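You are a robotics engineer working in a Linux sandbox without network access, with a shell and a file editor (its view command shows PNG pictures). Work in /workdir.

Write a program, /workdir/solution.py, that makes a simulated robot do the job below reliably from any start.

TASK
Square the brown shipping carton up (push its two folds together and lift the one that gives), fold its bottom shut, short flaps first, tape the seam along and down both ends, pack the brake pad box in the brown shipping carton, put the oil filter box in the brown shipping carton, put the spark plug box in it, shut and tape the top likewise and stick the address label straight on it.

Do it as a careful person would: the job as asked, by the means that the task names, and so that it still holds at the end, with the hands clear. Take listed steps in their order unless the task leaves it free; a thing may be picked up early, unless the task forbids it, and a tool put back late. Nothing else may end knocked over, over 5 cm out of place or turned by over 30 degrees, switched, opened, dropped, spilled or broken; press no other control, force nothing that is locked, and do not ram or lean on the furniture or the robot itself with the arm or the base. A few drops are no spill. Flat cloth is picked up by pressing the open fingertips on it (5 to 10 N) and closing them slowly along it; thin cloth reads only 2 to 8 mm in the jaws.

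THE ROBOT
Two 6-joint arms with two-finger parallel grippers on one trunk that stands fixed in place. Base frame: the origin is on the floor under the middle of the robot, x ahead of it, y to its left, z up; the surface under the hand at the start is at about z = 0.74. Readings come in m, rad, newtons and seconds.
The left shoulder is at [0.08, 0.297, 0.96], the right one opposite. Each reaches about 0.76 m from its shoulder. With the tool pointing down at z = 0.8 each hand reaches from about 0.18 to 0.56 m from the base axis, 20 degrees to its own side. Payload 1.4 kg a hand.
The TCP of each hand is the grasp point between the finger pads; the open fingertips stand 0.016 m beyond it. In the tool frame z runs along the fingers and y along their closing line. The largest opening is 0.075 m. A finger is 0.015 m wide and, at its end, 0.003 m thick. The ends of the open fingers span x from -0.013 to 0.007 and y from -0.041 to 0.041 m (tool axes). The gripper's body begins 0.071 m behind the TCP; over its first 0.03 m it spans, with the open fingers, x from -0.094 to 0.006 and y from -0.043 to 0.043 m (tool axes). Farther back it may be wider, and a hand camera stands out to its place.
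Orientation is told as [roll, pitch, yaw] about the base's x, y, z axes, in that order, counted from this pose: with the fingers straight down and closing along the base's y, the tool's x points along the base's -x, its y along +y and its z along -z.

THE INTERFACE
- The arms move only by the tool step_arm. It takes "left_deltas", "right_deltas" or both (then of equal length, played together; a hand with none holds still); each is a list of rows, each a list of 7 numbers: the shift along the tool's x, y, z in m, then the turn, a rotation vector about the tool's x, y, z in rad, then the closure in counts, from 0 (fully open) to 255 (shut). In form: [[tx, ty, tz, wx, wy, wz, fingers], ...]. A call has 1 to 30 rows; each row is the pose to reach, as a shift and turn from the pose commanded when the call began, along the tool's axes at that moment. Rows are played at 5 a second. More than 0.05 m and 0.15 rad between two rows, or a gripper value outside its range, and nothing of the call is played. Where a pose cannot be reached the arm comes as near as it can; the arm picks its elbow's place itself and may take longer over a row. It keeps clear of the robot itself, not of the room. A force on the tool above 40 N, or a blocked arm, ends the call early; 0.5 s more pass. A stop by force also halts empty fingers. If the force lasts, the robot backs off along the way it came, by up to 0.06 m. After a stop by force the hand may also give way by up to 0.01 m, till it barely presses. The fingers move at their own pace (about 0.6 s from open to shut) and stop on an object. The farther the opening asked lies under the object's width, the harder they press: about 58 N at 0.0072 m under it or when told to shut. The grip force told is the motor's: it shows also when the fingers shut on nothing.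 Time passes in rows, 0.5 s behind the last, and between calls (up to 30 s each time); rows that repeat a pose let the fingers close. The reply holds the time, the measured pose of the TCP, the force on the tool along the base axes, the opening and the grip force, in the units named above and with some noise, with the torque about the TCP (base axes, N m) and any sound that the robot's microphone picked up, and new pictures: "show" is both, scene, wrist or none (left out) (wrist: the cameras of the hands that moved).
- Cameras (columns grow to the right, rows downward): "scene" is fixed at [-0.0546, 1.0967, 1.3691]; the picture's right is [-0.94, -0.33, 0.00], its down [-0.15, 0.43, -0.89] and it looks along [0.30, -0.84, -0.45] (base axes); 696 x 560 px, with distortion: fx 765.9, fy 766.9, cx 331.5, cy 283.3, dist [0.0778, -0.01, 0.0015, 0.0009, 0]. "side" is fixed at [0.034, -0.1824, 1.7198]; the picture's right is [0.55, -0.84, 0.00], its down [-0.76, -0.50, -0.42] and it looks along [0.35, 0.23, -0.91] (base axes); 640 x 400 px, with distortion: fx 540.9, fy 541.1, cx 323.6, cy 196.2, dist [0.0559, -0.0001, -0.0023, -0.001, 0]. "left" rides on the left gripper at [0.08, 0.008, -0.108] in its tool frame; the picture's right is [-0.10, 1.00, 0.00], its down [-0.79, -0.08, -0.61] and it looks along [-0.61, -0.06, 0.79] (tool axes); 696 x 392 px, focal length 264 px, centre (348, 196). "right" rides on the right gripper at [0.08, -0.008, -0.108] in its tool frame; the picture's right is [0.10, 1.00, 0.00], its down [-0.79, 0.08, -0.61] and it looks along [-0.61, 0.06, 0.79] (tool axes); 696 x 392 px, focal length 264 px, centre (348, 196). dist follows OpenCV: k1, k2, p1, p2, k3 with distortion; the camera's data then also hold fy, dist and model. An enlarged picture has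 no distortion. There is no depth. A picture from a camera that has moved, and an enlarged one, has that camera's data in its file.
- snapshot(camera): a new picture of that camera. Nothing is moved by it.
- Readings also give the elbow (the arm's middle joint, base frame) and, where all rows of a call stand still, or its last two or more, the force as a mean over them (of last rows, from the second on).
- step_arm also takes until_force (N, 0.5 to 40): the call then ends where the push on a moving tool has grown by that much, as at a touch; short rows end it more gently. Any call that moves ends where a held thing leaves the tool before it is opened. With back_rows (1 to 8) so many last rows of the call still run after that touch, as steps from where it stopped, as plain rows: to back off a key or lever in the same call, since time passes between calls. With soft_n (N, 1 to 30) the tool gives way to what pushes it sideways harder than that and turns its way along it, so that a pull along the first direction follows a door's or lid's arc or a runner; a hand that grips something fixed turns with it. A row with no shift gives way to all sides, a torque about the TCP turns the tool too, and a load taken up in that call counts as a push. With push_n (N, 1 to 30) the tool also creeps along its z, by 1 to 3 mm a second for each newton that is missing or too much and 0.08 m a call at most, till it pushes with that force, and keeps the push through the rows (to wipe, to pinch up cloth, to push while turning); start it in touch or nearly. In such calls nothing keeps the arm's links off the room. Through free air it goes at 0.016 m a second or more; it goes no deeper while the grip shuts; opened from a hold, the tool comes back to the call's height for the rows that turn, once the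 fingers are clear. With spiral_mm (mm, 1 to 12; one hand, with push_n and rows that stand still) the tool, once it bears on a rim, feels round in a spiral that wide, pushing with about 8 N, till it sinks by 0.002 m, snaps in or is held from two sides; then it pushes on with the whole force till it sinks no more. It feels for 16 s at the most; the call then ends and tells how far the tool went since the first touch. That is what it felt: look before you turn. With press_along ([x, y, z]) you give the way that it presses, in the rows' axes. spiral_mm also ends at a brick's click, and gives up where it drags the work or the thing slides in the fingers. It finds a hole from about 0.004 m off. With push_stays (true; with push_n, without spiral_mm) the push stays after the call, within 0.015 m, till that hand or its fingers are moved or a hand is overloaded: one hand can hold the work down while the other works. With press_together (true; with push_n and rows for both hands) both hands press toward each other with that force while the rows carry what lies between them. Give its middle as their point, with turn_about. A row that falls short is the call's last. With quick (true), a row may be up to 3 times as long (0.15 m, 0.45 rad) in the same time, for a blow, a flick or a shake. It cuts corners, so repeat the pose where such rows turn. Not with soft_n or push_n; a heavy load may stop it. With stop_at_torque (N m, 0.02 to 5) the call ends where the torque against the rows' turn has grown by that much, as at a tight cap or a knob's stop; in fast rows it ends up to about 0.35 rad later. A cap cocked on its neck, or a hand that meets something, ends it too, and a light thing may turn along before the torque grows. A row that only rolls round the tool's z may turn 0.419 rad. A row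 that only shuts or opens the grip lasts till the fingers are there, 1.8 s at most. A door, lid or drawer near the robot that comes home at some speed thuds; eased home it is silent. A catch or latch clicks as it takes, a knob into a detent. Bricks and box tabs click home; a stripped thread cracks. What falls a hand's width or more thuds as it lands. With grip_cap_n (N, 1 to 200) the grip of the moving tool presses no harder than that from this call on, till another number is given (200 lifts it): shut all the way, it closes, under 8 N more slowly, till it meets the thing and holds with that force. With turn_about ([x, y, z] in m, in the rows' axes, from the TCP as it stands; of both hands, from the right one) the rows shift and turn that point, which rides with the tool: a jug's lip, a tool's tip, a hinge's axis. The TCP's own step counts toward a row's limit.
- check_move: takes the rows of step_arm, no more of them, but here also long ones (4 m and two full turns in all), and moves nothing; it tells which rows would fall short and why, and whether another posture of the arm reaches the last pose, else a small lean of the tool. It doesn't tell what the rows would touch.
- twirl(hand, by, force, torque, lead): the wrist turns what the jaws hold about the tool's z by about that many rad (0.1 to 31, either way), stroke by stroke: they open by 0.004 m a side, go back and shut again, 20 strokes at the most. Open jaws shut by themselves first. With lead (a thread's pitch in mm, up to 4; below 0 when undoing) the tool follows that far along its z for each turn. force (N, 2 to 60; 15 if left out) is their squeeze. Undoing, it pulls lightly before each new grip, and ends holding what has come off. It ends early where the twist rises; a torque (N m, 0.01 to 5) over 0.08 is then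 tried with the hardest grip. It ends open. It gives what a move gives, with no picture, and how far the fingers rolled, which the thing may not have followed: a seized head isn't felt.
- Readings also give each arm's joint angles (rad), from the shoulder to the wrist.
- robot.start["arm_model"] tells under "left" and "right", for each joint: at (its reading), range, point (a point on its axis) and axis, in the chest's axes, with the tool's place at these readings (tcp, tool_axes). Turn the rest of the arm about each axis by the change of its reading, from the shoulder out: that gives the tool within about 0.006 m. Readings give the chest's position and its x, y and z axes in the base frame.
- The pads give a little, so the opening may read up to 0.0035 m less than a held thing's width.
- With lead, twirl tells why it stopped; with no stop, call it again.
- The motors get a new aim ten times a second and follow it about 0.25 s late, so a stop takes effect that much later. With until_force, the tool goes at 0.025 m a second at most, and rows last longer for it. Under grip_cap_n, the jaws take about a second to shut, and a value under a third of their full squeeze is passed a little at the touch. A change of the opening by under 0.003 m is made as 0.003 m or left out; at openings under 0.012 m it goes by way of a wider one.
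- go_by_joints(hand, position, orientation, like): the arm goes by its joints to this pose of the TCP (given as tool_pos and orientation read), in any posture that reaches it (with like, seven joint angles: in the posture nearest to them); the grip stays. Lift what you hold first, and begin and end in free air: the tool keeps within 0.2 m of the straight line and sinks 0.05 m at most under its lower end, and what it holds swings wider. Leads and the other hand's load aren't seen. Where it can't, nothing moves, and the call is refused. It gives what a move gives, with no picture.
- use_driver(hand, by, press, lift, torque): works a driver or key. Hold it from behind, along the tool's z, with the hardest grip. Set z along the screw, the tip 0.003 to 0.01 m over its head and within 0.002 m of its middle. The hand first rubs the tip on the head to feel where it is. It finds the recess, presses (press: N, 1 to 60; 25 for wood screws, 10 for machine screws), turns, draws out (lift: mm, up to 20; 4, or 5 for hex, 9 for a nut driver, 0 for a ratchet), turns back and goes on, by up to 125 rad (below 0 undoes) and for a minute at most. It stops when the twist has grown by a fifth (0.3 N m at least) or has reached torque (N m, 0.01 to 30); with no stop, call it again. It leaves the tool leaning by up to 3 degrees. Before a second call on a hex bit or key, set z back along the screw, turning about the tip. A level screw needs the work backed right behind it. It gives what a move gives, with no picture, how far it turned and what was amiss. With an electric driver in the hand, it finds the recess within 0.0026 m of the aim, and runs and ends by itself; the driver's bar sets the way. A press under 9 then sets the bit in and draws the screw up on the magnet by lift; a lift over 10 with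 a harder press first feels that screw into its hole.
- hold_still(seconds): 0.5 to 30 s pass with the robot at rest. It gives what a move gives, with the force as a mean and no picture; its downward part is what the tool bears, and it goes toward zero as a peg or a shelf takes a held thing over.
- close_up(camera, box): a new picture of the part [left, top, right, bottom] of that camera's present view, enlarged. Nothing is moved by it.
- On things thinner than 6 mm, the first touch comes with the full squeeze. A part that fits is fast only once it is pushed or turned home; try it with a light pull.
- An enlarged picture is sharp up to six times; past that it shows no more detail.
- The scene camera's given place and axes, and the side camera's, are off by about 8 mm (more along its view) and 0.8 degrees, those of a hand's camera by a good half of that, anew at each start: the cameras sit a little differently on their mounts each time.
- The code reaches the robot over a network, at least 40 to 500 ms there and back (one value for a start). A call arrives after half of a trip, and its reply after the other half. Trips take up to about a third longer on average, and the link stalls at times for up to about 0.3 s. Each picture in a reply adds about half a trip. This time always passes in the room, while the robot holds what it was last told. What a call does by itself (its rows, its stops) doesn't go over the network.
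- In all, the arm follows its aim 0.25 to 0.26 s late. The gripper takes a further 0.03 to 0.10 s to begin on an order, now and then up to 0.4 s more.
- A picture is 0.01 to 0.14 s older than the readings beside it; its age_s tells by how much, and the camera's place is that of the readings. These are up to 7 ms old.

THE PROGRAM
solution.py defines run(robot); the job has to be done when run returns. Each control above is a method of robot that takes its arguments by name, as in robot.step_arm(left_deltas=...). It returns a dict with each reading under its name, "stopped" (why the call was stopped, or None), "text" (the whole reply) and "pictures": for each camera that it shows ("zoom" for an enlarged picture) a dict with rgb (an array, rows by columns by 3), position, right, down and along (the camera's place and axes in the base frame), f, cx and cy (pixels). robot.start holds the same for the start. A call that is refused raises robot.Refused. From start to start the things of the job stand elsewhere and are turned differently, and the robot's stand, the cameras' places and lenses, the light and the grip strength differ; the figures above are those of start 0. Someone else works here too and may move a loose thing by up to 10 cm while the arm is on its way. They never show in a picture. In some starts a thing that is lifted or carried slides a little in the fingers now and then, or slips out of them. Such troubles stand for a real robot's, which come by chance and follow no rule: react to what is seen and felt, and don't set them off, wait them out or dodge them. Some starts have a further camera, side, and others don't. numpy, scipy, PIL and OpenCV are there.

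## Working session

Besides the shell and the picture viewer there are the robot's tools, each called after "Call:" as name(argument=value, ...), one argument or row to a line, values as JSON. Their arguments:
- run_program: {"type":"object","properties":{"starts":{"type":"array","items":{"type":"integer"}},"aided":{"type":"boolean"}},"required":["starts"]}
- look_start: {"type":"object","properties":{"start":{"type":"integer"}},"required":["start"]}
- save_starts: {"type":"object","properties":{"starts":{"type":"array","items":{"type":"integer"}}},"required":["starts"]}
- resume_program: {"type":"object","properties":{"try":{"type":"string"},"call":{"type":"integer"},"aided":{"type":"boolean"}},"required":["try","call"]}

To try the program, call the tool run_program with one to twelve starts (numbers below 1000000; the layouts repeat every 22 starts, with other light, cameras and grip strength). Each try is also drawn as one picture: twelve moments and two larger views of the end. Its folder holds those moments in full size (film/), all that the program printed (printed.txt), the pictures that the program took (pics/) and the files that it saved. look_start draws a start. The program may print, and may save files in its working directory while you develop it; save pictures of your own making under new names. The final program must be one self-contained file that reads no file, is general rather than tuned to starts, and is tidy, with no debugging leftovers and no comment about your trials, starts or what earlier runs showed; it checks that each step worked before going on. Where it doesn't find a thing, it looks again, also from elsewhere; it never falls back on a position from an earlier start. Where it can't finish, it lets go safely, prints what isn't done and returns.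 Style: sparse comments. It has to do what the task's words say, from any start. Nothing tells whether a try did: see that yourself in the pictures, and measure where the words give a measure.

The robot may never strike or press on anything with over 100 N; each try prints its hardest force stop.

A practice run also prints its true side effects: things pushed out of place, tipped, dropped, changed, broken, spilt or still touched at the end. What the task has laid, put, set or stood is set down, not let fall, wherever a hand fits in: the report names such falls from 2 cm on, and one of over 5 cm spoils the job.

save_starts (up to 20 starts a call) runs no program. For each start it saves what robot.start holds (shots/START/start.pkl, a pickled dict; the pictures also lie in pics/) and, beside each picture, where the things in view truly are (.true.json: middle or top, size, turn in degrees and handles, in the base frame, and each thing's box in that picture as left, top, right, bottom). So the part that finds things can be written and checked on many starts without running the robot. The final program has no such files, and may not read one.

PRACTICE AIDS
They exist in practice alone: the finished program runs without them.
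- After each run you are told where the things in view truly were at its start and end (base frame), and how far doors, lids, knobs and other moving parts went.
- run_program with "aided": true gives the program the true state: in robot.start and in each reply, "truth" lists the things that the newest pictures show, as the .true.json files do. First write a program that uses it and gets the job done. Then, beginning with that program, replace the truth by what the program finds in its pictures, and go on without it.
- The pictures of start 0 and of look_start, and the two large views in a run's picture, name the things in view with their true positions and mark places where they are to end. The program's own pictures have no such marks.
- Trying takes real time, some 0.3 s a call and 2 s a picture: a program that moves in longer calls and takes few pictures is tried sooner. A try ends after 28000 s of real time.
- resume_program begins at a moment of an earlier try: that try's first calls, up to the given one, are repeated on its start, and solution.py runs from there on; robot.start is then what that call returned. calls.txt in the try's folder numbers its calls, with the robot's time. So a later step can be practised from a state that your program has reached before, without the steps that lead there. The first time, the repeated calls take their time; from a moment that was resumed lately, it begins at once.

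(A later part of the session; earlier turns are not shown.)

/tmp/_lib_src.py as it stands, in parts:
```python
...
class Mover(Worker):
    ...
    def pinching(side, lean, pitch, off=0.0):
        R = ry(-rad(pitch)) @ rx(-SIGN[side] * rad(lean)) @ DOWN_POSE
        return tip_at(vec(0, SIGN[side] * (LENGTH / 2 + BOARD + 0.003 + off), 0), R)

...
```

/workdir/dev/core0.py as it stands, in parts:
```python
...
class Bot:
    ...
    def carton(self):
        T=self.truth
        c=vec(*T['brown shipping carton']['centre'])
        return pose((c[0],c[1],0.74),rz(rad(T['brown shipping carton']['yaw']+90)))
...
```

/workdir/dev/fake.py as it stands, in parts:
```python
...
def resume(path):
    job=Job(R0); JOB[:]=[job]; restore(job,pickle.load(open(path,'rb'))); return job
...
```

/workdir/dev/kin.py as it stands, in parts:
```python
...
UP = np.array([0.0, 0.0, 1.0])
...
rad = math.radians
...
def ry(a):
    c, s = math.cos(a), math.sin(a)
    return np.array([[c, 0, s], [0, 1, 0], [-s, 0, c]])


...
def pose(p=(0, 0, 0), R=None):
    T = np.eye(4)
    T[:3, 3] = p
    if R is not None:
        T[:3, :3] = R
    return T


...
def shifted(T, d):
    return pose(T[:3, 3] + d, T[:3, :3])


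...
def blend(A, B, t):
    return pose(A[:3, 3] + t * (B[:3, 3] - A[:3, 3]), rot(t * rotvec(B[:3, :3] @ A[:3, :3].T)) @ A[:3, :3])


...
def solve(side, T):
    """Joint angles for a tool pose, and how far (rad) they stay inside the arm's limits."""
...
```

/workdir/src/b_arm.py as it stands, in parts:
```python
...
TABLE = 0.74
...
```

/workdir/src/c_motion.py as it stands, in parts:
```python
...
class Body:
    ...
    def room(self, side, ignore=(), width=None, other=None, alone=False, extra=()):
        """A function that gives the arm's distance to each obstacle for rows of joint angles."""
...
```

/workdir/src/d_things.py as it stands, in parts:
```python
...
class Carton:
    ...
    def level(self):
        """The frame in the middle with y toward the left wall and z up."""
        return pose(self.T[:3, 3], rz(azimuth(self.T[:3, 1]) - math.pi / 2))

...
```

```bash
cd /workdir; cat dev/hooks.py dev/b.sh dev/y1.py dev/y2.py dev/y3.py dev/k3.py dev/fake.py dev/lg.py
```

```text
import base64, pickle, re, time
np.set_printoptions(precision=4, suppress=True, linewidth=200)
LOG = []
TRUTH = {}
SEEN = {}
COUNT = [0]
_call = Body.call
def note_truth(r):
    if r.get('truth') is not None:
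        SEEN.clear(); SEEN.update({t['name'].replace('brown shipping carton ', ''): t for t in r['truth']}); TRUTH.update(SEEN)
def call(self, name, **kw):
    t = time.time()
    r = _call(self, name, **kw)
    COUNT[0] += 1; note_truth(r)
    LOG.append(dict(n=COUNT[0], name=name, kw=kw, r={k: v for k, v in r.items() if k != 'pictures'}, real=time.time() - t,
                    pics={k: {a: b for a, b in p.items() if a != 'rgb'} for k, p in (r.get('pictures') or {}).items()}, aim={s: a.aim.copy() for s, a in self.arm.items()}))
    if r.get('stopped') and 'as much as was asked' not in r['stopped']: print('  STOP', COUNT[0], r['stopped'][:90])
    for x in r['text'].split('\n'):
        if not re.match(r'(clock|taken|hardest|stops so|left_|right_|chest|stopped|\w+ joints allow|[\d.]+ times|$)', x): print('  msg', COUNT[0], x[:170])
    return r
Body.call = call
JOB = []
def mark(_, tag):
    job = JOB[0]
    if any(m[0] == tag for m in MARKS): tag += '2'
    MARKS.append((tag, COUNT[0]))
    keep = lambda o, drop: {k: plain(v) for k, v in vars(o).items() if k not in drop}
    state = dict(n=COUNT[0], truth=TRUTH, marks=MARKS, arms={s: keep(a, ()) for s, a in job.body.arm.items()}, body=keep(job.body, ('robot', 'arm', 'left', 'right')),
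                 eyes=job.eyes.state(), job=keep(job, ('body', 'eyes', *WORKERS)), **{w: keep(getattr(job, w), ('body', 'eyes')) for w in WORKERS})
    pickle.dump(state, open(f'state_{tag}.pkl', 'wb'))
    print('MARK', tag, COUNT[0], 't', next((l['r']['clock'] for l in LOG[::-1] if 'clock' in l['r']), 0))
MARKS = []
WORKERS = ('mover', 'folder', 'taper', 'packer', 'labeller')
def plain(o):
    if type(o).__module__ == Body.__module__ and not isinstance(o, type): return {'@': type(o).__name__, 'v': {k: plain(v) for k, v in vars(o).items()}}
    if isinstance(o, dict): return {k: plain(v) for k, v in o.items()}
    if isinstance(o, list): return [plain(v) for v in o]
    return o
def unplain(d):
    if isinstance(d, dict) and '@' in d:
        o = object.__new__(globals()[d['@']]); vars(o).update({k: unplain(v) for k, v in d['v'].items()}); return o
    if isinstance(d, dict): return {k: unplain(v) for k, v in d.items()}
    if isinstance(d, list): return [unplain(v) for v in d]
    return d
def restore(job, d):
    COUNT[0] = d['n']; TRUTH.update(d['truth']); MARKS[:] = d['marks']
    for s in SIDES: vars(job.body.arm[s]).update(unplain(d['arms'][s]))
    vars(job.body).update(unplain(d['body'])); vars(job).update(unplain(d['job'])); job.eyes.restore(d['eyes'])
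    for w in WORKERS: vars(getattr(job, w)).update(unplain(d[w]))
def begin(robot):
    job = Job(robot); JOB[:] = [job]
    if 'STATE' in globals():
        import zlib
        restore(job, pickle.loads(zlib.decompress(base64.b64decode(STATE))))
    note_truth(robot.start)
    return job
def true_carton(T=None, guess=None):
    T = SEEN if T is None else T
    angle = next((rad(T[k]['now']) if k != 'back wall' else math.pi - rad(T[k]['now']) for k in ('left wall', 'right wall', 'back wall') if k in T), guess.angle if guess else rad(2))
    c = Carton(np.eye(4), angle, guess.flaps if guess else None)
    for w, e in c.flaps:
        if f'{w} {e} flap' in T: c.flaps[w, e] = rad(T[f'{w} {e} flap']['now'])
    A, B = [], []
    for k, (P, _) in c.panels().items():
        n = 'brown shipping carton' if k == 'front' else k + (' flap' if ' ' in k else ' wall')
        if n in T and (k != 'front' or T[n]['size'][2] < 0.01): A.append(P[:3, 3]); B.append(T[n]['centre'])
    if len(A) < 3: return guess
    A, B = np.array(A), np.array(B)
    R = Rotation.align_vectors(B - B.mean(0), A - A.mean(0))[0].as_matrix()
    c.T = pose(B.mean(0) - R @ A.mean(0), R); c.res = np.abs(apply(c.T, A) - B).max()
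    return c
def brief(job, tag=''):
    job = JOB[0]; c = true_carton(guess=job.eyes.carton); b = job.body
    fl = ' '.join(f'{w[0]}{e[0]}={deg(a):.0f}' for (w, e), a in c.flaps.items() if abs(a) > 0.04 and (e == c.upper_end() or abs(deg(a) - 90) > 2.5))
    print(f"#{COUNT[0]} {tag}: th={deg(c.angle):.0f} {fl} c={(1000*c.T[:3,3]).round().astype(int)} yaw={deg(azimuth(c.T[:3,1]))-90:.0f} turn={deg(math.atan2(-c.T[2,0],c.T[2,2])):.0f} tilt={deg(math.asin(c.T[2,1])):.0f} FL={b.left.force.round().astype(int)} FR={b.right.force.round().astype(int)}")
def err(arm): return f"e={np.round(1000*(arm.pose[:3,3]-arm.aim[:3,3]),1)} dq={np.round(np.degrees(arm.q-arm.aim_q),1)} F={arm.force} w={arm.width}"
def zoom(job, cam, pt, size):
    b = job.body
    p = b.robot.start['pictures'].get(cam) if cam in ('scene', 'side') else None
    if p is None: p = b.call('snapshot', camera=cam)['pictures'][cam]
    d = pt - p['position']; z = d @ p['along']; u = p['cx'] + p['f'] * (d @ p['right']) / z; v = p['cy'] + p['f'] * (d @ p['down']) / z
    w = size * p['f'] / z; h = w * p['rgb'].shape[0] / p['rgb'].shape[1]
    try: b.call('close_up', camera=cam, box=[int(max(0, u - w)), int(max(0, v - h)), int(min(p['rgb'].shape[1], u + w)), int(min(p['rgb'].shape[0], v + h))])
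    except b.robot.Refused as e: print(e)
def check(job, tag):
    brief(job, tag + ' ' + ' '.join(f"{s[0]}e={np.round(1000*(a.pose[:3,3]-a.aim[:3,3])).astype(int)}" for s, a in job.body.arm.items()))
Worker.check = Job.check = check
Worker.mark = Job.mark = mark
def true_pose(t, z=None): return pose((*t['centre'][:2], TABLE if z is None else z), rz(rad(t['yaw'])))
class TruthEyes:
    def __init__(self, body): self.body, self.poses, self.carton, self.gone = body, {}, None, []
    def state(self): return plain({k: v for k, v in vars(self).items() if k != 'body'})
    def restore(self, d): vars(self).update(unplain(d))
    def survey(self):
        self.look('scene', 'left', 'right')
        self.body.go(right=pose((0.36, -0.45, 0.98), down(rad(-10), 0.1))); self.look('right')
        self.body.go(right=pose((0.4, -0.28, 0.98), down(rad(20), 0.5))); self.look('right')
        self.poses['table'] = pose((self.carton.floor()[0, 3] - 0.17, -0.1, TABLE))
    def look(self, *cams):
        for c in cams or ('scene',):
            keep(self, self.body.call('snapshot', camera=c)['pictures'], 'look')
            self.carton = true_carton(guess=self.carton)
            for n in GOODS:
                if n in SEEN and n not in self.gone: self.poses[n] = true_pose(SEEN[n])
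            if 'label feeder' in SEEN: self.poses['feeder'] = true_pose(SEEN['label feeder']) @ pose(R=rz(math.pi / 2))
            if 'leaflet' in SEEN: self.poses['leaflet'] = true_pose(SEEN['leaflet']) @ pose(R=rz(math.pi / 2)) @ pose((-0.0965, 0, 0))
            if 'red tape gun' in SEEN and 'gun' not in self.gone:
                g = SEEN['red tape gun']; self.poses['gun'] = pose((*g['handles'][0][:2], TABLE), rz(rad(g['yaw'])))
        self.note()
    def note(self):
        B = dict(FIXED)
        B.update({'carton ' + n: b for n, b in self.carton.panels().items()})
        for n, T in self.poses.items():
            if n in GOODS: B[n] = (T @ pose((0, 0, GOODS[n][2] / 2)), GOODS[n] / 2)
            elif n != 'table': B.update(dict(gun=gun_boxes, feeder=feeder_boxes, leaflet=leaflet_boxes)[n](T))
        self.body.boxes = B
    def take(self, n): self.poses.pop(n); self.gone.append(n); self.note()
    def put(self, n, T): self.poses[n] = T; self.gone.remove(n); self.note()
    def gun_in_hand(self, H):
        self.look('right'); P = self.body.right.pose
        return inv(true_gun(P @ inv(H))) @ P
if 'Eyes' not in globals(): Eyes = TruthEyes
def true_gun(guess):
    g = TRUTH['red tape gun']; h = vec(*g['handles'][0])
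    a, b = unit(guess[:3, :3] @ vec(0.094, 0.0175, 0)), unit(g['centre'] - h)
    R = rot(np.cross(a, b)) @ guess[:3, :3]
    return pose(h - R @ vec(0, 0, 0.029), R)
def gun_report(taper, tag):
    b = taper.body; L = pose(true_carton(guess=taper.carton).T[:3, 3], taper.carton.level()[:3, :3]); G = b.right.pose @ inv(taper.H)
    at = lambda G: (1000 * (apply(inv(L), apply(G, ROLLER)) - (0, 0, 0.0543))).round().astype(int)
    brief(taper, f"{tag} read={at(G)} true={at(true_gun(G))}")
Worker.gun_report = gun_report
SHOTS = []
def keep(job, pictures, tag):
    for cam, p in pictures.items():
        SHOTS.append(dict(n=COUNT[0], tag=tag, cam=cam, pic={k: cv2.imencode('.png', v)[1] if k == 'rgb' else v for k, v in p.items()}, truth=dict(TRUTH), seen=list(SEEN),
                          arms={s: dict(pose=a.pose.copy(), q=a.q.copy(), width=a.width) for s, a in job.body.arm.items()}))
def save():
    pickle.dump(LOG, open('log.pkl', 'wb')); pickle.dump(SHOTS, open('shots.pkl', 'wb'))
#!/bin/sh
# usage: dev/b.sh experiment.py [state.pkl]
cd /workdir
cat src/[a-y]_*.py dev/hooks.py > solution.py
if [ -n "$2" ]; then python3 -c "import sys,zlib,base64;print('STATE=%r'%base64.b64encode(zlib.compress(open('$2','rb').read())).decode())" >> solution.py; fi
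cat $1 >> solution.py
python3 -c "import solution"
def run(robot):
    job = begin(robot); body = job.body
    try:
        for s in SIDES: body.home(s)
        job.eyes.survey(); job.plan()
        job.taper.shift_gun(job.gun_station); job.eyes.look('right')
        job.make_room(); job.body.rest(); job.mark('room')
        job.square(); job.mark('square')
        job.turn_over(0.127); job.mark('turned')
        job.shut(); job.mark('shut')
        job.tape(); job.mark('taped')
        L = job.eyes.carton.level()
        zoom(job, 'scene', apply(L, (0, 0.05, 0.03)), 0.16)
        body.go(right=pose(apply(L, (-0.12, -0.26, 0.1)), down(rad(55 + 55), 0.2))); job.eyes.look('right')
    finally: save()
def run(robot):
    job = begin(robot); body = job.body
    try:
        job.eyes.look()
        job.square(); job.mark('square')
        job.turn_over(0.127); job.mark('turned')
        job.shut(); job.mark('shut')
        job.tape(); job.mark('taped')
        L = job.eyes.carton.level()
        zoom(job, 'scene', apply(L, (0, 0.05, 0.03)), 0.16)
        body.go(right=pose(apply(L, (-0.12, -0.26, 0.1)), down(rad(55 + 55), 0.2))); job.eyes.look('right')
    finally: save()
def run(robot):
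    job = begin(robot); body = job.body; m = job.mover
    try:
        for force, lean, pitch in ((5, 38, 55), (8, 38, 55), (8, 52, 55), (5, 52, 55), (8, 38, 55), (3, 38, 55)):
            L = job.eyes.carton.level(); extra = 0
            hands = lambda F, off=0.0: {s: F @ m.pinching(s, lean, pitch, off + extra) for s in SIDES}
            body.go(**hands(L, 0.02), grip=FISTS)
            body.move(**hands(L, -0.002), speed=0.04)
            body.move(**hands(L), push={s: -SIGN[s] * force * L[:3, 1] for s in SIDES}, rows=3, hold=1)
            tips = lambda: f"{(1000 * apply(inv(true_carton(guess=job.eyes.carton).T), [body.left.tip, body.right.tip])).round().astype(int).tolist()}"
            job.check(f'{force} {lean} pinched ' + tips())
            extra = sum(SIGN[s] * (a.tip - apply(a.aim, TIP)) @ L[:3, 1] for s, a in body.arm.items()) / 2
            body.move(**hands(L))
            body.move(**hands(shifted(L, 0.012 * UP)), speed=0.04, hold=2); job.check('lifted ' + tips())
            body.move(**hands(L), speed=0.04, hold=1)
            body.move(**hands(L, 0.002), push=SLACK, rows=3)
            body.move(**hands(L, 0.02), speed=0.08); job.eyes.look()
    finally: save()
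from fake import *
for s in map(int,sys.argv[1:]):
    print('=====',s); job=fresh(s); pretend(job); t=time.time(); CLOCK[0]=0
    job.plan(); print('plan',time.time()-t)
    job.taper.shift_gun(job.gun_station); job.make_room(); job.body.rest(); job.square(); job.turn_over(0.127); job.shut(); job.tape()
    job.mover.place(job.turn_spot); job.turn_over(0.079,0.054); job.folder.spread_short(); job.body.rest()
    for n in GOODS: job.packer.pack(n)
    job.shut(); job.tape(); job.taper.shift_gun(job.gun_home); job.mover.place(job.turn_spot); job.labeller.stick(); job.body.rest()
    print('clock',CLOCK,time.time()-t)
"""Offline stand-in: arms follow their aims exactly."""
from lib import *
import lib, time
exec(open('/workdir/dev/hooks.py').read(), vars(lib))
from lib import *
CLOCK=[0.0]
def fake_call(self, name, **kw):
    COUNT[0]+=1
    n=max([len(kw.get(s+'_deltas',[])) for s in SIDES]); CLOCK[0]+=n/5+0.8
    for a in self.arm.values():
        a.pose=a.aim.copy(); a.q=a.aim_q.copy(); a.width=max(a.opening,0.022 if 'grip_cap_n' in kw else 0)
        if solve(a.side,a.aim)[1]<0 and not getattr(a,'warned',0)==COUNT[0]-1: print('  !! unreachable',a.side,a.aim[:3,3],round(solve(a.side,a.aim)[1],2))
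        if solve(a.side,a.aim)[1]<0: a.warned=COUNT[0]
    return {'stopped':None,'pictures':{}}
Body.call=fake_call
def fake_touch(self, side, way, force=7):
    self.move(**{side: shifted(self.arm[side].aim, 0.55*way)}); return True
Body.touch=fake_touch
Worker.check=Job.check=Worker.mark=Job.mark=Worker.gun_report=lambda job,tag:None
def fresh(s):
    T=pickle.load(open(glob.glob(f'/workdir/runs/03[34]_start{s}/shots.pkl')[0],'rb'))[-1]['truth']
    class R: start=lib.start(s)
    job=Job(R); JOB[:]=[job]; e=job.eyes=TruthEyes(job.body)
    for w in WORKERS: getattr(job,w).eyes=e
    SEEN.clear(); SEEN.update(T); e.look(); SEEN.clear()
    e.poses['table']=pose((e.carton.floor()[0,3]-0.17,-0.1,TABLE)); e.gun_in_hand=lambda H:H
    return job
def resume(path):
    job=Job(R0); JOB[:]=[job]; restore(job,pickle.load(open(path,'rb'))); return job
def pretend(job):
    """Makes the carton model follow what the steps would do."""
    f=job.folder; c=lambda:job.eyes.carton
    def after(name,effect):
        g=getattr(f,name)
        def h(*a): r=g(*a); effect(*a); job.eyes.note(); return r
        setattr(f,name,h)
    def sq(B): c().T=B@pose((0,0,0.079)); c().angle=rad(88)
    after('overbend',sq)
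    after('fold_short',lambda:c().flaps.update({(w,c().upper_end()):rad(90) for w in SIDES}))
    after('spread_short',lambda:c().flaps.update({(w,c().upper_end()):rad(-40) for w in SIDES}))
    after('fold_long',lambda side:c().flaps.update({(('back' if (c().T[:3,2]@c().level()[:3,0]>0)==(side=='left') else 'front'),c().upper_end()):rad(50)}))
    g=job.taper.hold_flaps
    def h(L): g(L); c().flaps.update({(w,c().upper_end()):rad(90) for w in HINGE}); job.eyes.note()
    job.taper.hold_flaps=h
import sys
from lib import *
L=pickle.load(open(sys.argv[1]+'/log.pkl','rb')); a,b=int(sys.argv[2]),int(sys.argv[3]); what=sys.argv[4:] or ['left','right']
for l in L:
    if a<=l['n']<=b:
        r=l['r']; o=f"{l['n']} {l['name'][:4]} t={r.get('clock')} n={max(len(l['kw'].get(s+'_deltas',[])) for s in SIDES)}"
        for s in SIDES:
            if s in what and s+'_tool_pos' in r:
                R=Rotation.from_euler("xyz", r[s+"_orientation"]).as_matrix()@DOWN_POSE; T=pose(r[s+'_tool_pos'],R)
                o+=f" | {s[0]} tip={apply(T,TIP).round(3)} e={np.round(1000*(T[:3,3]-l['aim'][s][:3,3])).astype(int)} F={np.round(r[s+'_wrist_force']).astype(int)} w={r[s+'_grip_width']}"
        for t in r.get('truth') or []:
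            if any(w in t['name'] for w in what if w not in SIDES) and 'flap' not in t['name'] and 'wall' not in t['name'] and 'inside' not in t['name']: o+=f" | {t['name'][:9]} {t['centre']} y{t['yaw']} t{t.get('tilt')} {t.get('handles','')}"
        print(o, (r.get('stopped') or '')[:60])
```

```bash
cd /workdir; cat src/e_vision.py src/f_models.py; cat dev/lib.py dev/vl.py dev/lay.py; cat runs/041_start13/printed.txt; cat runs/039_start13/printed.txt
```

```text
# ---------------------------------------------------------------- fitting models to pictures

# Log ratios of red and blue to green, counted from the table's: middle, and the way along which shade spreads them.
HUES = {"table": ((0, 0), (0.01, -0.04)), "card": ((0.165, -0.15), (0.03, -0.06)), "tape": ((0.33, -0.56), (0.04, -0.13)),
        "red": ((0.8, 0.08), (0.3, -0.05)), "blue": ((-0.27, 0.66), (0.09, -0.17)), "yellow": ((0.13, -0.9), (0.03, -0.3)),
        "grey": ((-0.055, 0.175), (0.035, -0.07))}
TONES = {"white": ("grey", 1), "dark": ("grey", -1)}
COLOURS = [*HUES, *TONES]


class Prism:
    def __init__(self, outline, low, high, colour):
        a = np.asarray(outline, float)
        b = np.roll(a, -1, 0)
        out = np.array([unit((d[1], -d[0])) for d in b - a])
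        self.normals = np.vstack([np.c_[out, np.zeros(len(a))], UP, -UP])
        self.offsets = np.r_[(out * a).sum(1), high, -low]
        at = lambda p, z: np.c_[p, np.full(len(p), z)]
        self.edges = np.concatenate([np.stack(e, 1) for e in ((at(a, low), at(b, low)), (at(a, high), at(b, high)), (at(a, low), at(a, high)))])
        self.colour = COLOURS.index(colour)


def block(half, colour, middle=(0, 0, 0)):
    outline = np.array([(1, 1), (-1, 1), (-1, -1), (1, -1)]) * half[:2] + middle[:2]
    return Prism(outline, middle[2] - half[2], middle[2] + half[2], colour)


def drum(middle, radius, half, colour, sides=24):
    return Prism([middle[:2] + radius * heading(a)[:2] for a in np.arange(sides) * 2 * math.pi / sides], middle[2] - half, middle[2] + half, colour)


def cast(origin, rays, parts):
    """Depth, part and face normal that each ray meets first."""
    depth, index, normal = np.full(len(rays), 9.0), np.full(len(rays), -1), np.zeros((len(rays), 3))
    for k, (T, prism) in enumerate(parts):
        normals = prism.normals @ T[:3, :3].T
        slope = rays @ normals.T
        t = (prism.offsets - normals @ (origin - T[:3, 3])) / (slope + 1e-12)
        entries = np.where(slope < 0, t, -9)
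        enter = entries.max(1)
        hit = (enter > 0) & (enter < np.where(slope < 0, 9, t).min(1)) & (enter < depth)
        depth[hit], index[hit], normal[hit] = enter[hit], k, normals[entries[hit].argmax(1)]
    return depth, index, normal


def nudge(p):
    return pose(p[:3], rot(p[3:6]))


class Unknown:
    """Numbers to be estimated, with what is believed of them beforehand."""

    def __init__(self, value, spread):
        self.value = np.array(value, float)
        self.expect(spread)

    def expect(self, spread):
        self.mean, self.trust = self.value.copy(), np.diag(1 / (np.ones(len(self.value)) * spread) ** 2)


class Thing(Unknown):
    def __init__(self, value, spread, prisms, frames):
        super().__init__(value, spread)
        self.prisms, self.frames = prisms, frames

    def parts(self):
        return list(zip(self.frames(self.value), self.prisms))


class View:
    """A picture without distortion; where gives the camera's pose from the unknowns, balls hide what is behind the robot."""

    def __init__(self, picture, unknowns, where, balls, tint=None):
        self.focal, self.centre = vec(picture["f"], picture.get("fy", picture["f"])), vec(picture["cx"], picture["cy"]) - 0.5
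        rgb, self.margin = np.asarray(picture["rgb"], np.float32), 3
        if picture.get("dist") is not None:
            K = np.vstack([np.c_[np.diag(self.focal), self.centre], UP])
            maps = cv2.initUndistortRectifyMap(K, np.array(picture["dist"], float), None, K, rgb.shape[1::-1], cv2.CV_32FC1)
            rgb = cv2.remap(rgb, *maps, cv2.INTER_CUBIC, borderMode=cv2.BORDER_REPLICATE).clip(0, 255)
            self.margin = 12
        self.rgb, self.size = rgb, vec(*rgb.shape[1::-1])
        self.unknowns, self.where, self.balls = unknowns, where, balls
        log = np.log(cv2.GaussianBlur(rgb, (0, 0), 0.8) + 6)
        self.image = np.dstack([cv2.GaussianBlur(log[..., ::2] - log[..., 1:2], (0, 0), 0.7), log.mean(2)])
        self.tint = self.table_tint() if tint is None else tint
        self.image -= np.float32([*self.tint, np.percentile(self.image[..., 2], 75)])

    def table_tint(self):
        pixels = self.project(np.stack([*np.mgrid[0.3:0.7:0.01, -0.6:0.5:0.01], np.full((40, 110), TABLE)], -1))[0]
        values = self.sample(pixels)[self.inside(pixels)]
        red, blue, light = values.T
        pale = values[(light > 4.2) & (blue < -0.12) & (blue + 1.7 * red < -0.03) & (np.abs(red - 0.08) < 0.09), :2]
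        tint = np.median(pale, 0) if len(pale) > 30 else vec(0.075, -0.22)
        for _ in range(4):
            near = pale[np.linalg.norm(pale - tint, axis=1) < 0.05]
            tint = np.median(near, 0) if len(near) else tint
        return tint

    @property
    def T(self):
        return self.where(*(u.value for u in self.unknowns))

    def project(self, points, T=None):
        local = apply(inv(self.T if T is None else T), points)
        return local[..., :2] / np.maximum(local[..., 2:], 1e-3) * self.focal + self.centre, local[..., 2]

    def rays(self, pixels):
        return np.insert((pixels - self.centre) / self.focal, 2, 1, -1) @ self.T[:3, :3].T

    def inside(self, pixels):
        return ((pixels > self.margin) & (pixels < self.size - 1 - self.margin)).all(-1)

    def hidden(self, rays, depth):
        centres, radii = self.balls[0] - self.T[:3, 3], self.balls[1]
        length = np.linalg.norm(rays, axis=1)
        ahead = rays @ centres.T / length[:, None]
        near = (centres ** 2).sum(1) - ahead ** 2 < radii ** 2
        return (near & (ahead > radii) & (ahead - radii < (depth * length)[:, None])).any(1)

    def sample(self, pixels):
        return cv2.remap(self.image, np.float32(pixels), None, cv2.INTER_LINEAR, borderMode=cv2.BORDER_REPLICATE)

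    @staticmethod
    def likeness(values):
        """How much each pixel looks like each of the colours."""
        blur = 0.035 + 0.03 * np.clip(-values[..., 2] - 0.5, 0, 2)
        odds = []
        for middle, spread in HUES.values():
            off, way, long = values[..., :2] - np.float32(middle), np.float32(unit(spread)), np.linalg.norm(spread)
            wide = blur + 0.25 * long
            square = (off @ way) ** 2 / (long ** 2 + blur ** 2) + (off @ np.float32([way[1], -way[0]])) ** 2 / wide ** 2
            odds.append((1 + square / 6) ** -4)
        odds = np.stack(odds, -1)
        odds /= odds.sum(-1, keepdims=True) + 1e-3
        light = np.clip(2 * values[..., 2:] + 2.2, 0, 1)
        odds[..., :1] *= np.clip(2 * values[..., 2:] + 3.2, 0.2, 1)
        return np.concatenate([odds, odds[..., -1:] * light, odds[..., -1:] * (1 - light)], -1)

    def outline(self, parts, step):
        """Points on the parts' visible edges: part, place, picture normal, and the colours inside and outside."""
        T, rows = self.T, []
        for k, (P, prism) in enumerate(parts):
            ends = apply(P, prism.edges)
            reach = np.maximum(np.linalg.norm(ends.mean(1) - T[:3, 3], axis=1), 0.1)
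            counts = np.ceil(np.linalg.norm(ends[:, 1] - ends[:, 0], axis=1) * self.focal[0] / reach / step - 0.3).astype(int)
            edge = np.repeat(np.arange(len(ends)), counts)
            t = (np.arange(len(edge)) - np.repeat(np.cumsum(counts) - counts, counts) + 0.5) / counts[edge]
            way = ends[edge, 1] - ends[edge, 0]
            rows.append(np.c_[np.full(len(edge), k), ends[edge, 0] + t[:, None] * way, way])
        rows = np.vstack(rows)
        pixels, depth = self.project(rows[:, 1:4])
        keep = self.inside(pixels) & (depth > 0.03)
        keep[keep] = ~self.hidden(self.rays(pixels[keep]), depth[keep])
        part, points, pixels, depth = rows[keep, 0].astype(int), rows[keep, 1:4], pixels[keep], depth[keep]
        normal = (self.project(points + 1e-3 * rows[keep, 4:])[0] - pixels)[:, ::-1] * (1, -1)
        normal /= np.linalg.norm(normal, axis=1, keepdims=True) + 1e-12
        probes = self.rays(pixels + vec(-3, -0.1, 0.1, 3)[:, None, None] * normal)
        far, index, face = (a.reshape(4, len(part), *a.shape[1:]) for a in cast(T[:3, 3], probes.reshape(-1, 3), parts))
        own = (index == part) & (np.abs(far - depth) < 0.004)
        colour = np.r_[[prism.colour for _, prism in parts], -1][index]
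        same_face = lambda a, b: ((face[a] * face[b]).sum(1) > 0.85) & (np.abs(far[a] - far[b]) < 0.02)
        rim = (colour[1] != colour[2]) & (colour[0] == colour[1]) & (colour[2] == colour[3])
        crease = (colour == colour[0]).all(0) & ~same_face(1, 2) & same_face(0, 1) & same_face(2, 3)
        keep, flip = (own[1] | own[2]) & (rim | crease), ~own[1]
        normal[flip] *= -1
        return [a[keep] for a in (part, points, normal, np.where(flip, colour[2], colour[1]), np.where(flip, colour[1], colour[2]))]

    def match(self, parts, reach, step=7):
        """Where the picture shows the parts' edges: part, model point, picture normal, found pixel and confidence."""
        part, points, normal, inner, outer = self.outline(parts, step)
        if not len(part):
            return part, points, normal, normal, np.zeros(0)
        t = np.arange(-reach - 4, reach + 5)
        pixels = self.project(points)[0]
        lines = pixels[:, None] + t[:, None] * normal[:, None]
        values = sum(self.sample(lines + side * normal[:, None, ::-1] * (1, -1)) for side in (-1.5, 0, 1.5)) / 3
        odds = ndimage.uniform_filter1d(self.likeness(values), 3, axis=1)
        row, crease = np.arange(len(part)), (inner == outer)[:, None]
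        within, beyond = odds[row, :, inner], odds[row, :, outer]
        beyond = np.where(crease, beyond, (1 - within) * np.where(outer[:, None] < 0, 1, 0.25 + 0.75 * beyond))
        slope = np.linalg.norm((values[:, 2:] - values[:, :-2]) * (2, 2, 1), axis=2)
        middle, before, after = slope[:, 3:-3], slope[:, 2:-4], slope[:, 4:-2]
        score = within[:, 1:-7] * beyond[:, 7:-1] * middle ** 2 / (middle ** 2 + 0.012) * (middle >= np.maximum(before, after))
        score *= self.inside(lines[:, 4:-4])
        k = (score * np.exp(-(t[4:-4] / reach) ** 2)).argmax(1)
        shift = t[4:-4][k] + 0.5 * (after - before)[row, k] / np.maximum((2 * middle - before - after)[row, k], 1e-3)
        confidence = score[row, k] * np.where(crease[:, 0], 0.4 * (reach < 9), 1)
        return part, points, normal, pixels + np.clip(shift, -reach, reach)[:, None] * normal, np.where(confidence > 0.1, confidence, 0)


def twists(frames, value):
    """How frames shift and turn, about the base's origin, with each of the numbers that give them."""
    base = np.linalg.inv(np.array(frames(value)))
    D = np.array([np.array(frames(value + 1e-5 * e)) @ base for e in np.eye(len(value))]) / 1e-5
    return np.stack([D[..., 0, 3], D[..., 1, 3], D[..., 2, 3], D[..., 2, 1], D[..., 0, 2], D[..., 1, 0]], -1).transpose(1, 2, 0)


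def fit(views, things, free, reaches):
    """Adjusts the free unknowns until the things' edges lie on the pictures'; returns how much of each thing was confirmed."""
    starts = np.cumsum([0] + [len(u.value) for u in free])
    columns = {id(u): slice(a, b) for u, a, b in zip(free, starts, starts[1:])}
    owner = np.concatenate([[k] * len(thing.prisms) for k, thing in enumerate(things)])
    for reach in reaches:
        parts = [part for thing in things for part in thing.parts()]
        found = [view.match(parts, math.ceil(reach)) for view in views]
        undo = np.linalg.inv([T for T, _ in parts])
        for scale in (reach / 2, reach / 3, reach / 4):
            moved = np.array([T for thing in things for T in thing.frames(thing.value)]) @ undo
            motion = np.zeros((len(parts), 6, starts[-1]))
            for k, thing in enumerate(things):
                if id(thing) in columns:
                    motion[owner == k, :, columns[id(thing)]] = twists(thing.frames, thing.value)
            normal_matrix = block_diag(*(u.trust for u in free))
            pull = normal_matrix @ np.concatenate([u.mean - u.value for u in free])
            seen = np.zeros((len(things), len(views), 2))
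            for v, (view, (part, points, normal, pixels, confidence)) in enumerate(zip(views, found)):
                T, points = view.T, (moved[part, :3, :3] @ points[..., None])[..., 0] + moved[part, :3, 3]
                at, depth = view.project(points)
                miss = ((pixels - at) * normal).sum(1)
                slope = np.c_[normal * view.focal, -(normal * (at - view.centre)).sum(1)] / depth[:, None] @ T[:3, :3].T
                lever = np.c_[slope, np.cross(points, slope)]
                J = np.einsum("ni,nij->nj", lever, motion[part])
                values = [u.value for u in view.unknowns]
                for k, u in enumerate(view.unknowns):
                    if id(u) in columns:
                        J[:, columns[id(u)]] -= lever @ twists(lambda p: [view.where(*values[:k], p, *values[k + 1:])], u.value)[0]
                weight = confidence / (1 + (miss / max(scale, 0.8)) ** 2) ** 2 / max(scale, 1.5) ** 2
                normal_matrix += J.T @ (J * weight[:, None])
                pull += J.T @ (miss * weight)
                np.add.at(seen[:, v], owner[part], np.c_[(confidence > 0) & (np.abs(miss) < 2), np.ones(len(part))])
            step = np.linalg.solve(normal_matrix, pull)
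            for u in free:
                u.value = u.value + step[columns[id(u)]]
    covariance = np.linalg.inv(normal_matrix)
    for u in free:
        u.covariance = covariance[columns[id(u)], columns[id(u)]]
    for thing, counts in zip(things, seen):
        thing.seen = counts


# ---------------------------------------------------------------- models of the things

def on_table(p):
    return pose((p[0], p[1], TABLE), rz(p[2]))


def rigid(p, spread, prisms, offsets=None):
    offsets = offsets or [np.eye(4)] * len(prisms)
    return Thing(p, spread, prisms, lambda p: [on_table(p) @ T for T in offsets])


def table_model(p):
    """Origin in the middle of the front edge, x away from the robot."""
    return rigid(p, (0.1, 0.2, 0.2), [block(vec(0.3, 0.6, 0.0125), "table", (0.3, 0, -0.0125))])


def leaflet_model(p):
    """Origin in the middle of the board's foot, x away from the robot."""
    return rigid(p, (0.05, 0.05, 0.2), [block(vec(0.001, 0.21, 0.148), "white", (0, 0, 0.148))], [pose(R=ry(rad(27)))])


def goods_model(name, p):
    colour = dict(zip(GOODS, ("red", "blue", "yellow")))[name]
    return rigid(p, (0.03, 0.03, 0.5), [block(GOODS[name] / 2, colour, (0, 0, GOODS[name][2] / 2))])


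def feeder_model(p):
    return rigid(p, (0.03, 0.03, 0.3), [block(FEEDER / 2 - (0.001, 0.001, 0.0005), "dark", (0, 0, FEEDER[2] / 2)),
                                        block(LABEL / 2 + (0, 0, 0.0002), "white", (-0.026, 0, FEEDER[2]))])


def gun_prisms():
    return [block(vec(0.0625, 0.011, 0.017), "red", (0, 0, 0.029)), drum(ROLL, ROLL_RADIUS, 0.024, "tape"),
            drum(ROLL, 0.037, 0.0245, "red"), drum(ROLLER, ROLLER_RADIUS, 0.026, "dark", 12)]


def gun_model(p):
    return rigid(p, (0.03, 0.03, 0.3), gun_prisms())
import sys,glob,pickle,json,os
_src=''.join(open(f).read() for f in sorted(glob.glob('/workdir/src/[a-y]_*.py')))
open('/tmp/_lib_src.py','w').write(_src)
exec(compile(_src,'/tmp/_lib_src.py','exec'))
np.set_printoptions(precision=4,suppress=True,linewidth=200)
def start(s): return pickle.load(open(f'/workdir/shots/{s}/start.pkl','rb'))
def truth(s):
    T={}
    for p in glob.glob(f'/workdir/shots/{s}/pics/*.true.json'):
        for t in json.load(open(p))['things']: T[t['name'].replace('brown shipping carton ','')]=t
    return T
class R0:
    start=start(0)
from lib import *
import dv
from PIL import Image
def cam_pose(p): 
    R=Rotation.from_matrix(np.column_stack([p['right'],p['down'],p['along']])).as_matrix(); return pose(p['position'],R)
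def draw(view,things,reach=4,scale=1):
    im=cv2.resize(np.clip(view.rgb,0,255).astype('u1'),None,fx=scale,fy=scale); parts=[p for t in things for p in t.parts()]
    part,points,normal,pix,conf=view.match(parts,reach); at=view.project(points)[0]
    P=lambda p:tuple(np.round((p+0.5)*scale-0.5).astype(int).tolist())
    for a,b,c in zip(at,pix,conf):
        if c>0: cv2.line(im,P(a),P(b),(255,255,0),1)
        cv2.circle(im,P(a),1,(0,255,0) if c>0 and np.linalg.norm(a-b)<2 else (255,0,255),-1)
    return im
def sheet(ims,cols,w,out='/tmp/m.png'):
    ims=[cv2.resize(i,(w,int(i.shape[0]*w/i.shape[1])),interpolation=cv2.INTER_AREA) for i in ims]; rows=[]
    for k in range(0,len(ims),cols):
        h=max(i.shape[0] for i in ims[k:k+cols]); r=np.zeros((h,w*cols,3),'u1')
        for j,i in enumerate(ims[k:k+cols]): r[:i.shape[0],j*w:(j+1)*w]=i
        rows.append(r)
    Image.fromarray(np.vstack(rows)).save(out)
PAL=np.array([(230,220,160),(150,90,40),(255,140,0),(255,0,0),(0,0,255),(255,255,0),(0,0,0),(255,255,255),(60,60,80)])
def classes(view): return np.clip(view.likeness(view.image)@PAL,0,255).astype('u1')
from lib import *
def survey(s):
    return pickle.load(open(glob.glob(f'/workdir/runs/03[34]_start{s}/shots.pkl')[0],'rb'))
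def layout(s):
    T=survey(s)[-1]['truth']
    tp=lambda t:pose((*t['centre'][:2],TABLE),rz(rad(t['yaw'])))
    o={}
    o['F']=tp(T['label feeder'])@pose(R=rz(math.pi/2))
    g=T['red tape gun']; o['G']=pose((*g['handles'][0][:2],TABLE),rz(rad(g['yaw'])))
    for n in GOODS: o[n]=tp(T[n])
    o['T']=T
    return o
if __name__=='__main__':
    for s in range(22):
        o=layout(s); T=o['T']; f=lambda P:f"({P[0,3]:.2f},{P[1,3]:.2f},{deg(azimuth(P[:3,0])):3.0f})"
        c=T['brown shipping carton']
        print(s,'C',np.round(c['centre'][:2],2),round(c['yaw']+90),'F',f(o['F']),'G',f(o['G']),*[n[0]+f(o[n]) for n in GOODS],'L',np.round(T['leaflet']['centre'][:2],2) if 'leaflet' in T else None, round(T['leaflet']['yaw']+90) if 'leaflet' in T else None)
    print(list(T))
#98 5 38 pinched [[-2, 105, -1], [2, -108, 3]] le=[-3 -5 -1] re=[2 5 2]: th=88  c=[381   4 819] yaw=-3 turn=0 tilt=0 FL=[-3  3  0] FR=[ 1 -2  1]
#100 lifted [[-2, 104, 0], [2, -107, 3]] le=[0 0 0] re=[-1  2  2]: th=90  c=[381   5 830] yaw=-4 turn=0 tilt=0 FL=[ 0  5 -5] FR=[-1 -6 -5]
#109 8 38 pinched [[-2, 104, 1], [2, -107, 2]] le=[-2 -6  1] re=[1 6 2]: th=89  c=[379   1 819] yaw=-4 turn=0 tilt=-0 FL=[0 7 3] FR=[-1 -4 -2]
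#111 lifted [[-2, 102, 2], [2, -106, 2]] le=[0 0 1] re=[2 1 3]: th=90  c=[380   2 830] yaw=-5 turn=-0 tilt=-1 FL=[ 0  8 -5] FR=[-2 -7 -4]
#121 8 52 pinched [[-6, 106, -2], [-3, -107, -2]] le=[-6 -4 -2] re=[-2  5 -2]: th=88  c=[380  -3 819] yaw=-5 turn=0 tilt=-0 FL=[1 5 1] FR=[ 1 -6  1]
#123 lifted [[-5, 105, -1], [-3, -107, -2]] le=[-1  1 -1] re=[-1  3  1]: th=90  c=[382  -1 832] yaw=-6 turn=-0 tilt=-1 FL=[ 3  8 -5] FR=[ 0 -6 -5]
#133 5 52 pinched [[-9, 107, -3], [-1, -108, 1]] le=[-9 -3 -3] re=[0 4 0]: th=87  c=[376  -8 819] yaw=-8 turn=0 tilt=0 FL=[0 2 1] FR=[-1 -2  0]
#135 lifted [[-7, 106, -1], [5, -106, 16]] le=[-7  1 -3] re=[4 2 4]: th=93  c=[376  -6 823] yaw=-8 turn=0 tilt=3 FL=[ 4  3 -5] FR=[ 1 -4 -5]
#144 8 38 pinched [[0, 103, 2], [-1, -107, -1]] le=[-1 -7  2] re=[-1  6 -1]: th=89  c=[373 -12 819] yaw=-8 turn=-0 tilt=0 FL=[-1  6  1] FR=[ 0 -4 -1]
#146 lifted [[0, 102, 3], [0, -106, -1]] le=[3 0 3] re=[-1  2  0]: th=90  c=[375 -10 830] yaw=-9 turn=-0 tilt=-0 FL=[ 1  8 -6] FR=[-2 -8 -4]
#153 3 38 pinched [[-2, 106, -1], [-1, -108, -1]] le=[-3 -4 -1] re=[-1  5 -1]: th=87  c=[373 -14 818] yaw=-10 turn=0 tilt=0 FL=[-1  2  1] FR=[ 2  0 -1]
#155 lifted [[-2, 104, 1], [-1, -108, -2]] le=[ 0  0 -1] re=[3 2 3]: th=87  c=[376 -13 832] yaw=-9 turn=-1 tilt=-2 FL=[ 0  4 -5] FR=[-2 -4 -3]
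#79 open f=8 aim=2 angle=4.2 reach=-0.008 left=-0.002 le=[-1 -2  0] re=[-1  8  5]: th=2  c=[379 -42 746] yaw=-2 turn=0 tilt=0 FL=[0 7 3] FR=[ 3 -6 -2]
#80 open f=12 aim=7 angle=8.5 reach=-0.008 left=-0.003 le=[-1 -2  1] re=[-3  8  3]: th=2  c=[378 -41 751] yaw=-3 turn=0 tilt=-2 FL=[1 8 2] FR=[-1 -8 -3]
#81 open f=15 aim=13 angle=14.8 reach=-0.007 left=-0.003 le=[-1 -3  1] re=[-5  8  2]: th=2  c=[377 -41 759] yaw=-3 turn=0 tilt=-4 FL=[ 0 10  2] FR=[ -1 -13   0]
#82 open f=12 aim=23 angle=23.5 reach=-0.002 left=-0.003 le=[-1 -3  0] re=[-2  2  1]: th=2  c=[379 -39 770] yaw=-3 turn=0 tilt=-8 FL=[0 8 3] FR=[  0 -12  -2]
#83 open f=12 aim=35 angle=35.0 reach=-0.006 left=-0.003 le=[-1 -2  1] re=[-6  5 -3]: th=32  c=[377 -30 783] yaw=-3 turn=0 tilt=0 FL=[1 8 2] FR=[ 0 -8 -2]
#84 open f=12 aim=46 angle=46.8 reach=-0.004 left=-0.002 le=[-1 -2  0] re=[-7  3 -2]: th=44  c=[377 -21 796] yaw=-3 turn=0 tilt=0 FL=[-1  7  2] FR=[ 0 -9  2]
#85 open f=12 aim=58 angle=60.6 reach=-0.002 left=-0.002 le=[-1 -2  0] re=[-6  6  2]: th=58  c=[378  -8 808] yaw=-3 turn=0 tilt=0 FL=[0 6 3] FR=[ 0 -7  5]
#90 bent le=[-1  0 -1] re=[ 4 -4 26]: th=135  c=[393  94 796] yaw=-2 turn=0 tilt=-0 FL=[-2 -2 -2] FR=[-4 -8 17]
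#92 free le=[-1  0 -1] re=[7 1 5]: th=88  c=[381   3 819] yaw=-3 turn=0 tilt=0 FL=[-3 -2 -2] FR=[-1  0 -3]
MARK square 93 t 176.2
{'left': ((45, 65), np.float64(0.38203696520837527)), 'right': ((52, 55), np.float64(0.2844882043348252))}
#98 pinched le=[-2 -6  1] re=[-1  5  1]: th=90  c=[377   2 819] yaw=-5 turn=0 tilt=0 FL=[-1  4  1] FR=[-1 -5  1]
#100 carried le=[  3 -23   7] re=[ 8 21 15]: th=88 bt=3 c=[374 -26 819] yaw=-6 turn=0 tilt=0 FL=[-5 -1 -1] FR=[-4  1  4]
#103 released le=[ 2 -2  0] re=[17 -4 31]: th=61 ft=4 bt=4 c=[377 -59 818] yaw=-6 turn=6 tilt=-0 FL=[-7 -1  1] FR=[-2 -6 12]
MARK turned 104 t 195.4
#106 level le=[ 1 -1  2] re=[-4 -3 -6]: th=48  c=[353  -7 799] yaw=4 turn=-0 tilt=-0 FL=[0 0 4] FR=[ 0 -1  3]
#108 folded le=[ 0 -1  3] re=[ 1  3 -1]: th=26  c=[357  -8 777] yaw=1 turn=-0 tilt=0 FL=[ 2 -2  0] FR=[0 1 3]
#109 back le=[ 2 -3  1] re=[ 1  1 -1]: th=44  c=[355   4 796] yaw=1 turn=0 tilt=0 FL=[ 4 -3  1] FR=[ 0  1 -3]
{'left': ((38, 15), np.float64(0.7426989891421587)), 'right': ((38, 45), np.float64(0.8466522373998121))}
Traceback (most recent call last):
  File "solution.py", line 1640, in run
    job.shut(); job.mark('shut')
    ~~~~~~~~^^
  File "solution.py", line 1482, in shut
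    self.mover.place(self.tape_spot)
    ~~~~~~~~~~~~~~~~^^^^^^^^^^^^^^^^
  File "solution.py", line 970, in place
    self.carry([L] + [shifted(blend(L, goal, t), 0.018 * UP) for t in (0, 0.25, 0.5, 0.75, 1)] + [goal])
    ~~~~~~~~~~^^^^^^^^^^^^^^^^^^^^^^^^^^^^^^^^^^^^^^^^^^^^^^^^^^^^^^^^^^^^^^^^^^^^^^^^^^^^^^^^^^^^^^^^^^
  File "solution.py", line 944, in carry
    body.go(**{side: T[0] for side, T in hands([L], 0.025).items()}, grip=FISTS)
    ~~~~~~~^^^^^^^^^^^^^^^^^^^^^^^^^^^^^^^^^^^^^^^^^^^^^^^^^^^^^^^^^^^^^^^^^^^^^
  File "solution.py", line 487, in go
    if all(self.follow(part, pace) for part in self.plan(goals, ignore)):
       ~~~^^^^^^^^^^^^^^^^^^^^^^^^^^^^^^^^^^^^^^^^^^^^^^^^^^^^^^^^^^^^^^
  File "solution.py", line 487, in <genexpr>
    if all(self.follow(part, pace) for part in self.plan(goals, ignore)):
                                               ~~~~~~~~~^^^^^^^^^^^^^^^
  File "solution.py", line 506, in plan
    raise Failed("no free path for the arms")
<run_path>.Failed: no free path for the arms
```

View /workdir/start0/pics/000_scene.png

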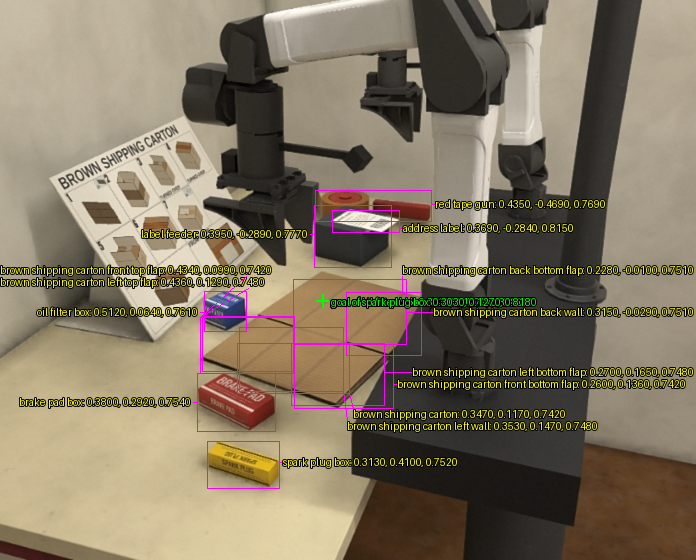

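```bash
cd /workdir/dev; cat > k4.py <<'E'
from fake import *
job=resume('/workdir/runs/039_start13/state_square.pkl'); m=job.mover; body=job.body
print(job.turn_spot[:3,3], job.tape_spot[:3,3], m.carton.level()[:3,3])
for x in (0.38,0.42,0.46,0.5):
  for y in (0.0,):
    spot=pose((x,y,TABLE)); L=shifted(spot,0.079*UP); height=0.127
    goal, top = shifted(spot, height * UP), TABLE + 0.17
    frames = [L, pose((*L[:2, 3], top - 0.02), L[:3, :3] @ ry(rad(8)))]
    frames += [pose((*blend(L, goal, t)[:2, 3], top), blend(L, goal, t)[:3, :3] @ ry(rad(90 * t))) for t in (0.25, 0.5, 0.75, 1)]+[goal @ pose(R=ry(rad(90)))]
    for side in ('left',):
      for lean in (25,30,38,45):
        o=[]
        for pitch in (35,45,55,65,75):
            P=[F@m.pinching(side,lean,pitch,0.01) for F in frames]
            sol=[solve(side,T) for T in P]; sl=min(s for _,s in sol)
            names=[n for n in body.boxes if not n.startswith('carton')]
            d=body.room(side,('carton',),0,alone=True)(np.array([q for q,_ in sol])).min(0)
            o.append(f"p{pitch}: {sl:.2f} {d.min()*1000:.0f}{names[d.argmin()][:4]}")
        print(x,y,side,lean,' | '.join(o))
E
python3 k4.py
```

```text
[0.38 0.02 0.74] [ 0.44 -0.03  0.74] [0.3811 0.0016 0.8186]
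0.38 0.0 left 25 p35: -0.79 48plat | p45: -0.57 42plat | p55: -0.25 40plat | p65: -0.01 24tabl | p75: -0.28 -1tabl
0.38 0.0 left 30 p35: -0.78 51plat | p45: -0.45 46plat | p55: -0.19 45plat | p65: 0.05 22tabl | p75: -0.31 -2tabl
0.38 0.0 left 38 p35: -0.56 57plat | p45: -0.32 53plat | p55: -0.09 41tabl | p65: 0.13 18tabl | p75: -0.32 -5tabl
0.38 0.0 left 45 p35: -0.44 57spar | p45: -0.23 58tabl | p55: -0.02 35tabl | p65: 0.12 13tabl | p75: -0.29 -8tabl
0.42 0.0 left 25 p35: -0.79 74tabl | p45: -0.67 73tabl | p55: -0.55 50tabl | p65: -0.23 24tabl | p75: -0.10 -1tabl
0.42 0.0 left 30 p35: -0.78 73spar | p45: -0.66 73tabl | p55: -0.54 47tabl | p65: -0.15 22tabl | p75: -0.12 -2tabl
0.42 0.0 left 38 p35: -0.77 67spar | p45: -0.64 65tabl | p55: -0.35 41tabl | p65: -0.04 18tabl | p75: -0.12 -5tabl
0.42 0.0 left 45 p35: -0.76 60spar | p45: -0.59 58tabl | p55: -0.22 35tabl | p65: 0.04 13tabl | p75: -0.10 -8tabl
0.46 0.0 left 25 p35: -1.11 74tabl | p45: -0.90 73tabl | p55: -0.64 50tabl | p65: -0.42 24tabl | p75: -0.23 -1tabl
0.46 0.0 left 30 p35: -1.01 72spar | p45: -0.80 73tabl | p55: -0.55 47tabl | p65: -0.41 22tabl | p75: -0.10 -2tabl
0.46 0.0 left 38 p35: -0.83 67spar | p45: -0.64 65tabl | p55: -0.51 41tabl | p65: -0.39 18tabl | p75: 0.02 -5tabl
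0.46 0.0 left 45 p35: -0.76 60spar | p45: -0.63 58tabl | p55: -0.50 35tabl | p65: -0.27 13tabl | p75: 0.06 -8tabl
0.5 0.0 left 25 p35: -1.59 74tabl | p45: -1.37 73tabl | p55: -1.11 50tabl | p65: -0.80 24tabl | p75: -0.44 -1tabl
0.5 0.0 left 30 p35: -1.48 72spar | p45: -1.28 73tabl | p55: -1.02 47tabl | p65: -0.71 22tabl | p75: -0.36 -2tabl
0.5 0.0 left 38 p35: -1.31 66spar | p45: -1.11 65tabl | p55: -0.86 41tabl | p65: -0.57 18tabl | p75: -0.24 -5tabl
0.5 0.0 left 45 p35: -1.14 59spar | p45: -0.95 58tabl | p55: -0.72 35tabl | p65: -0.44 13tabl | p75: -0.22 -8tabl
```

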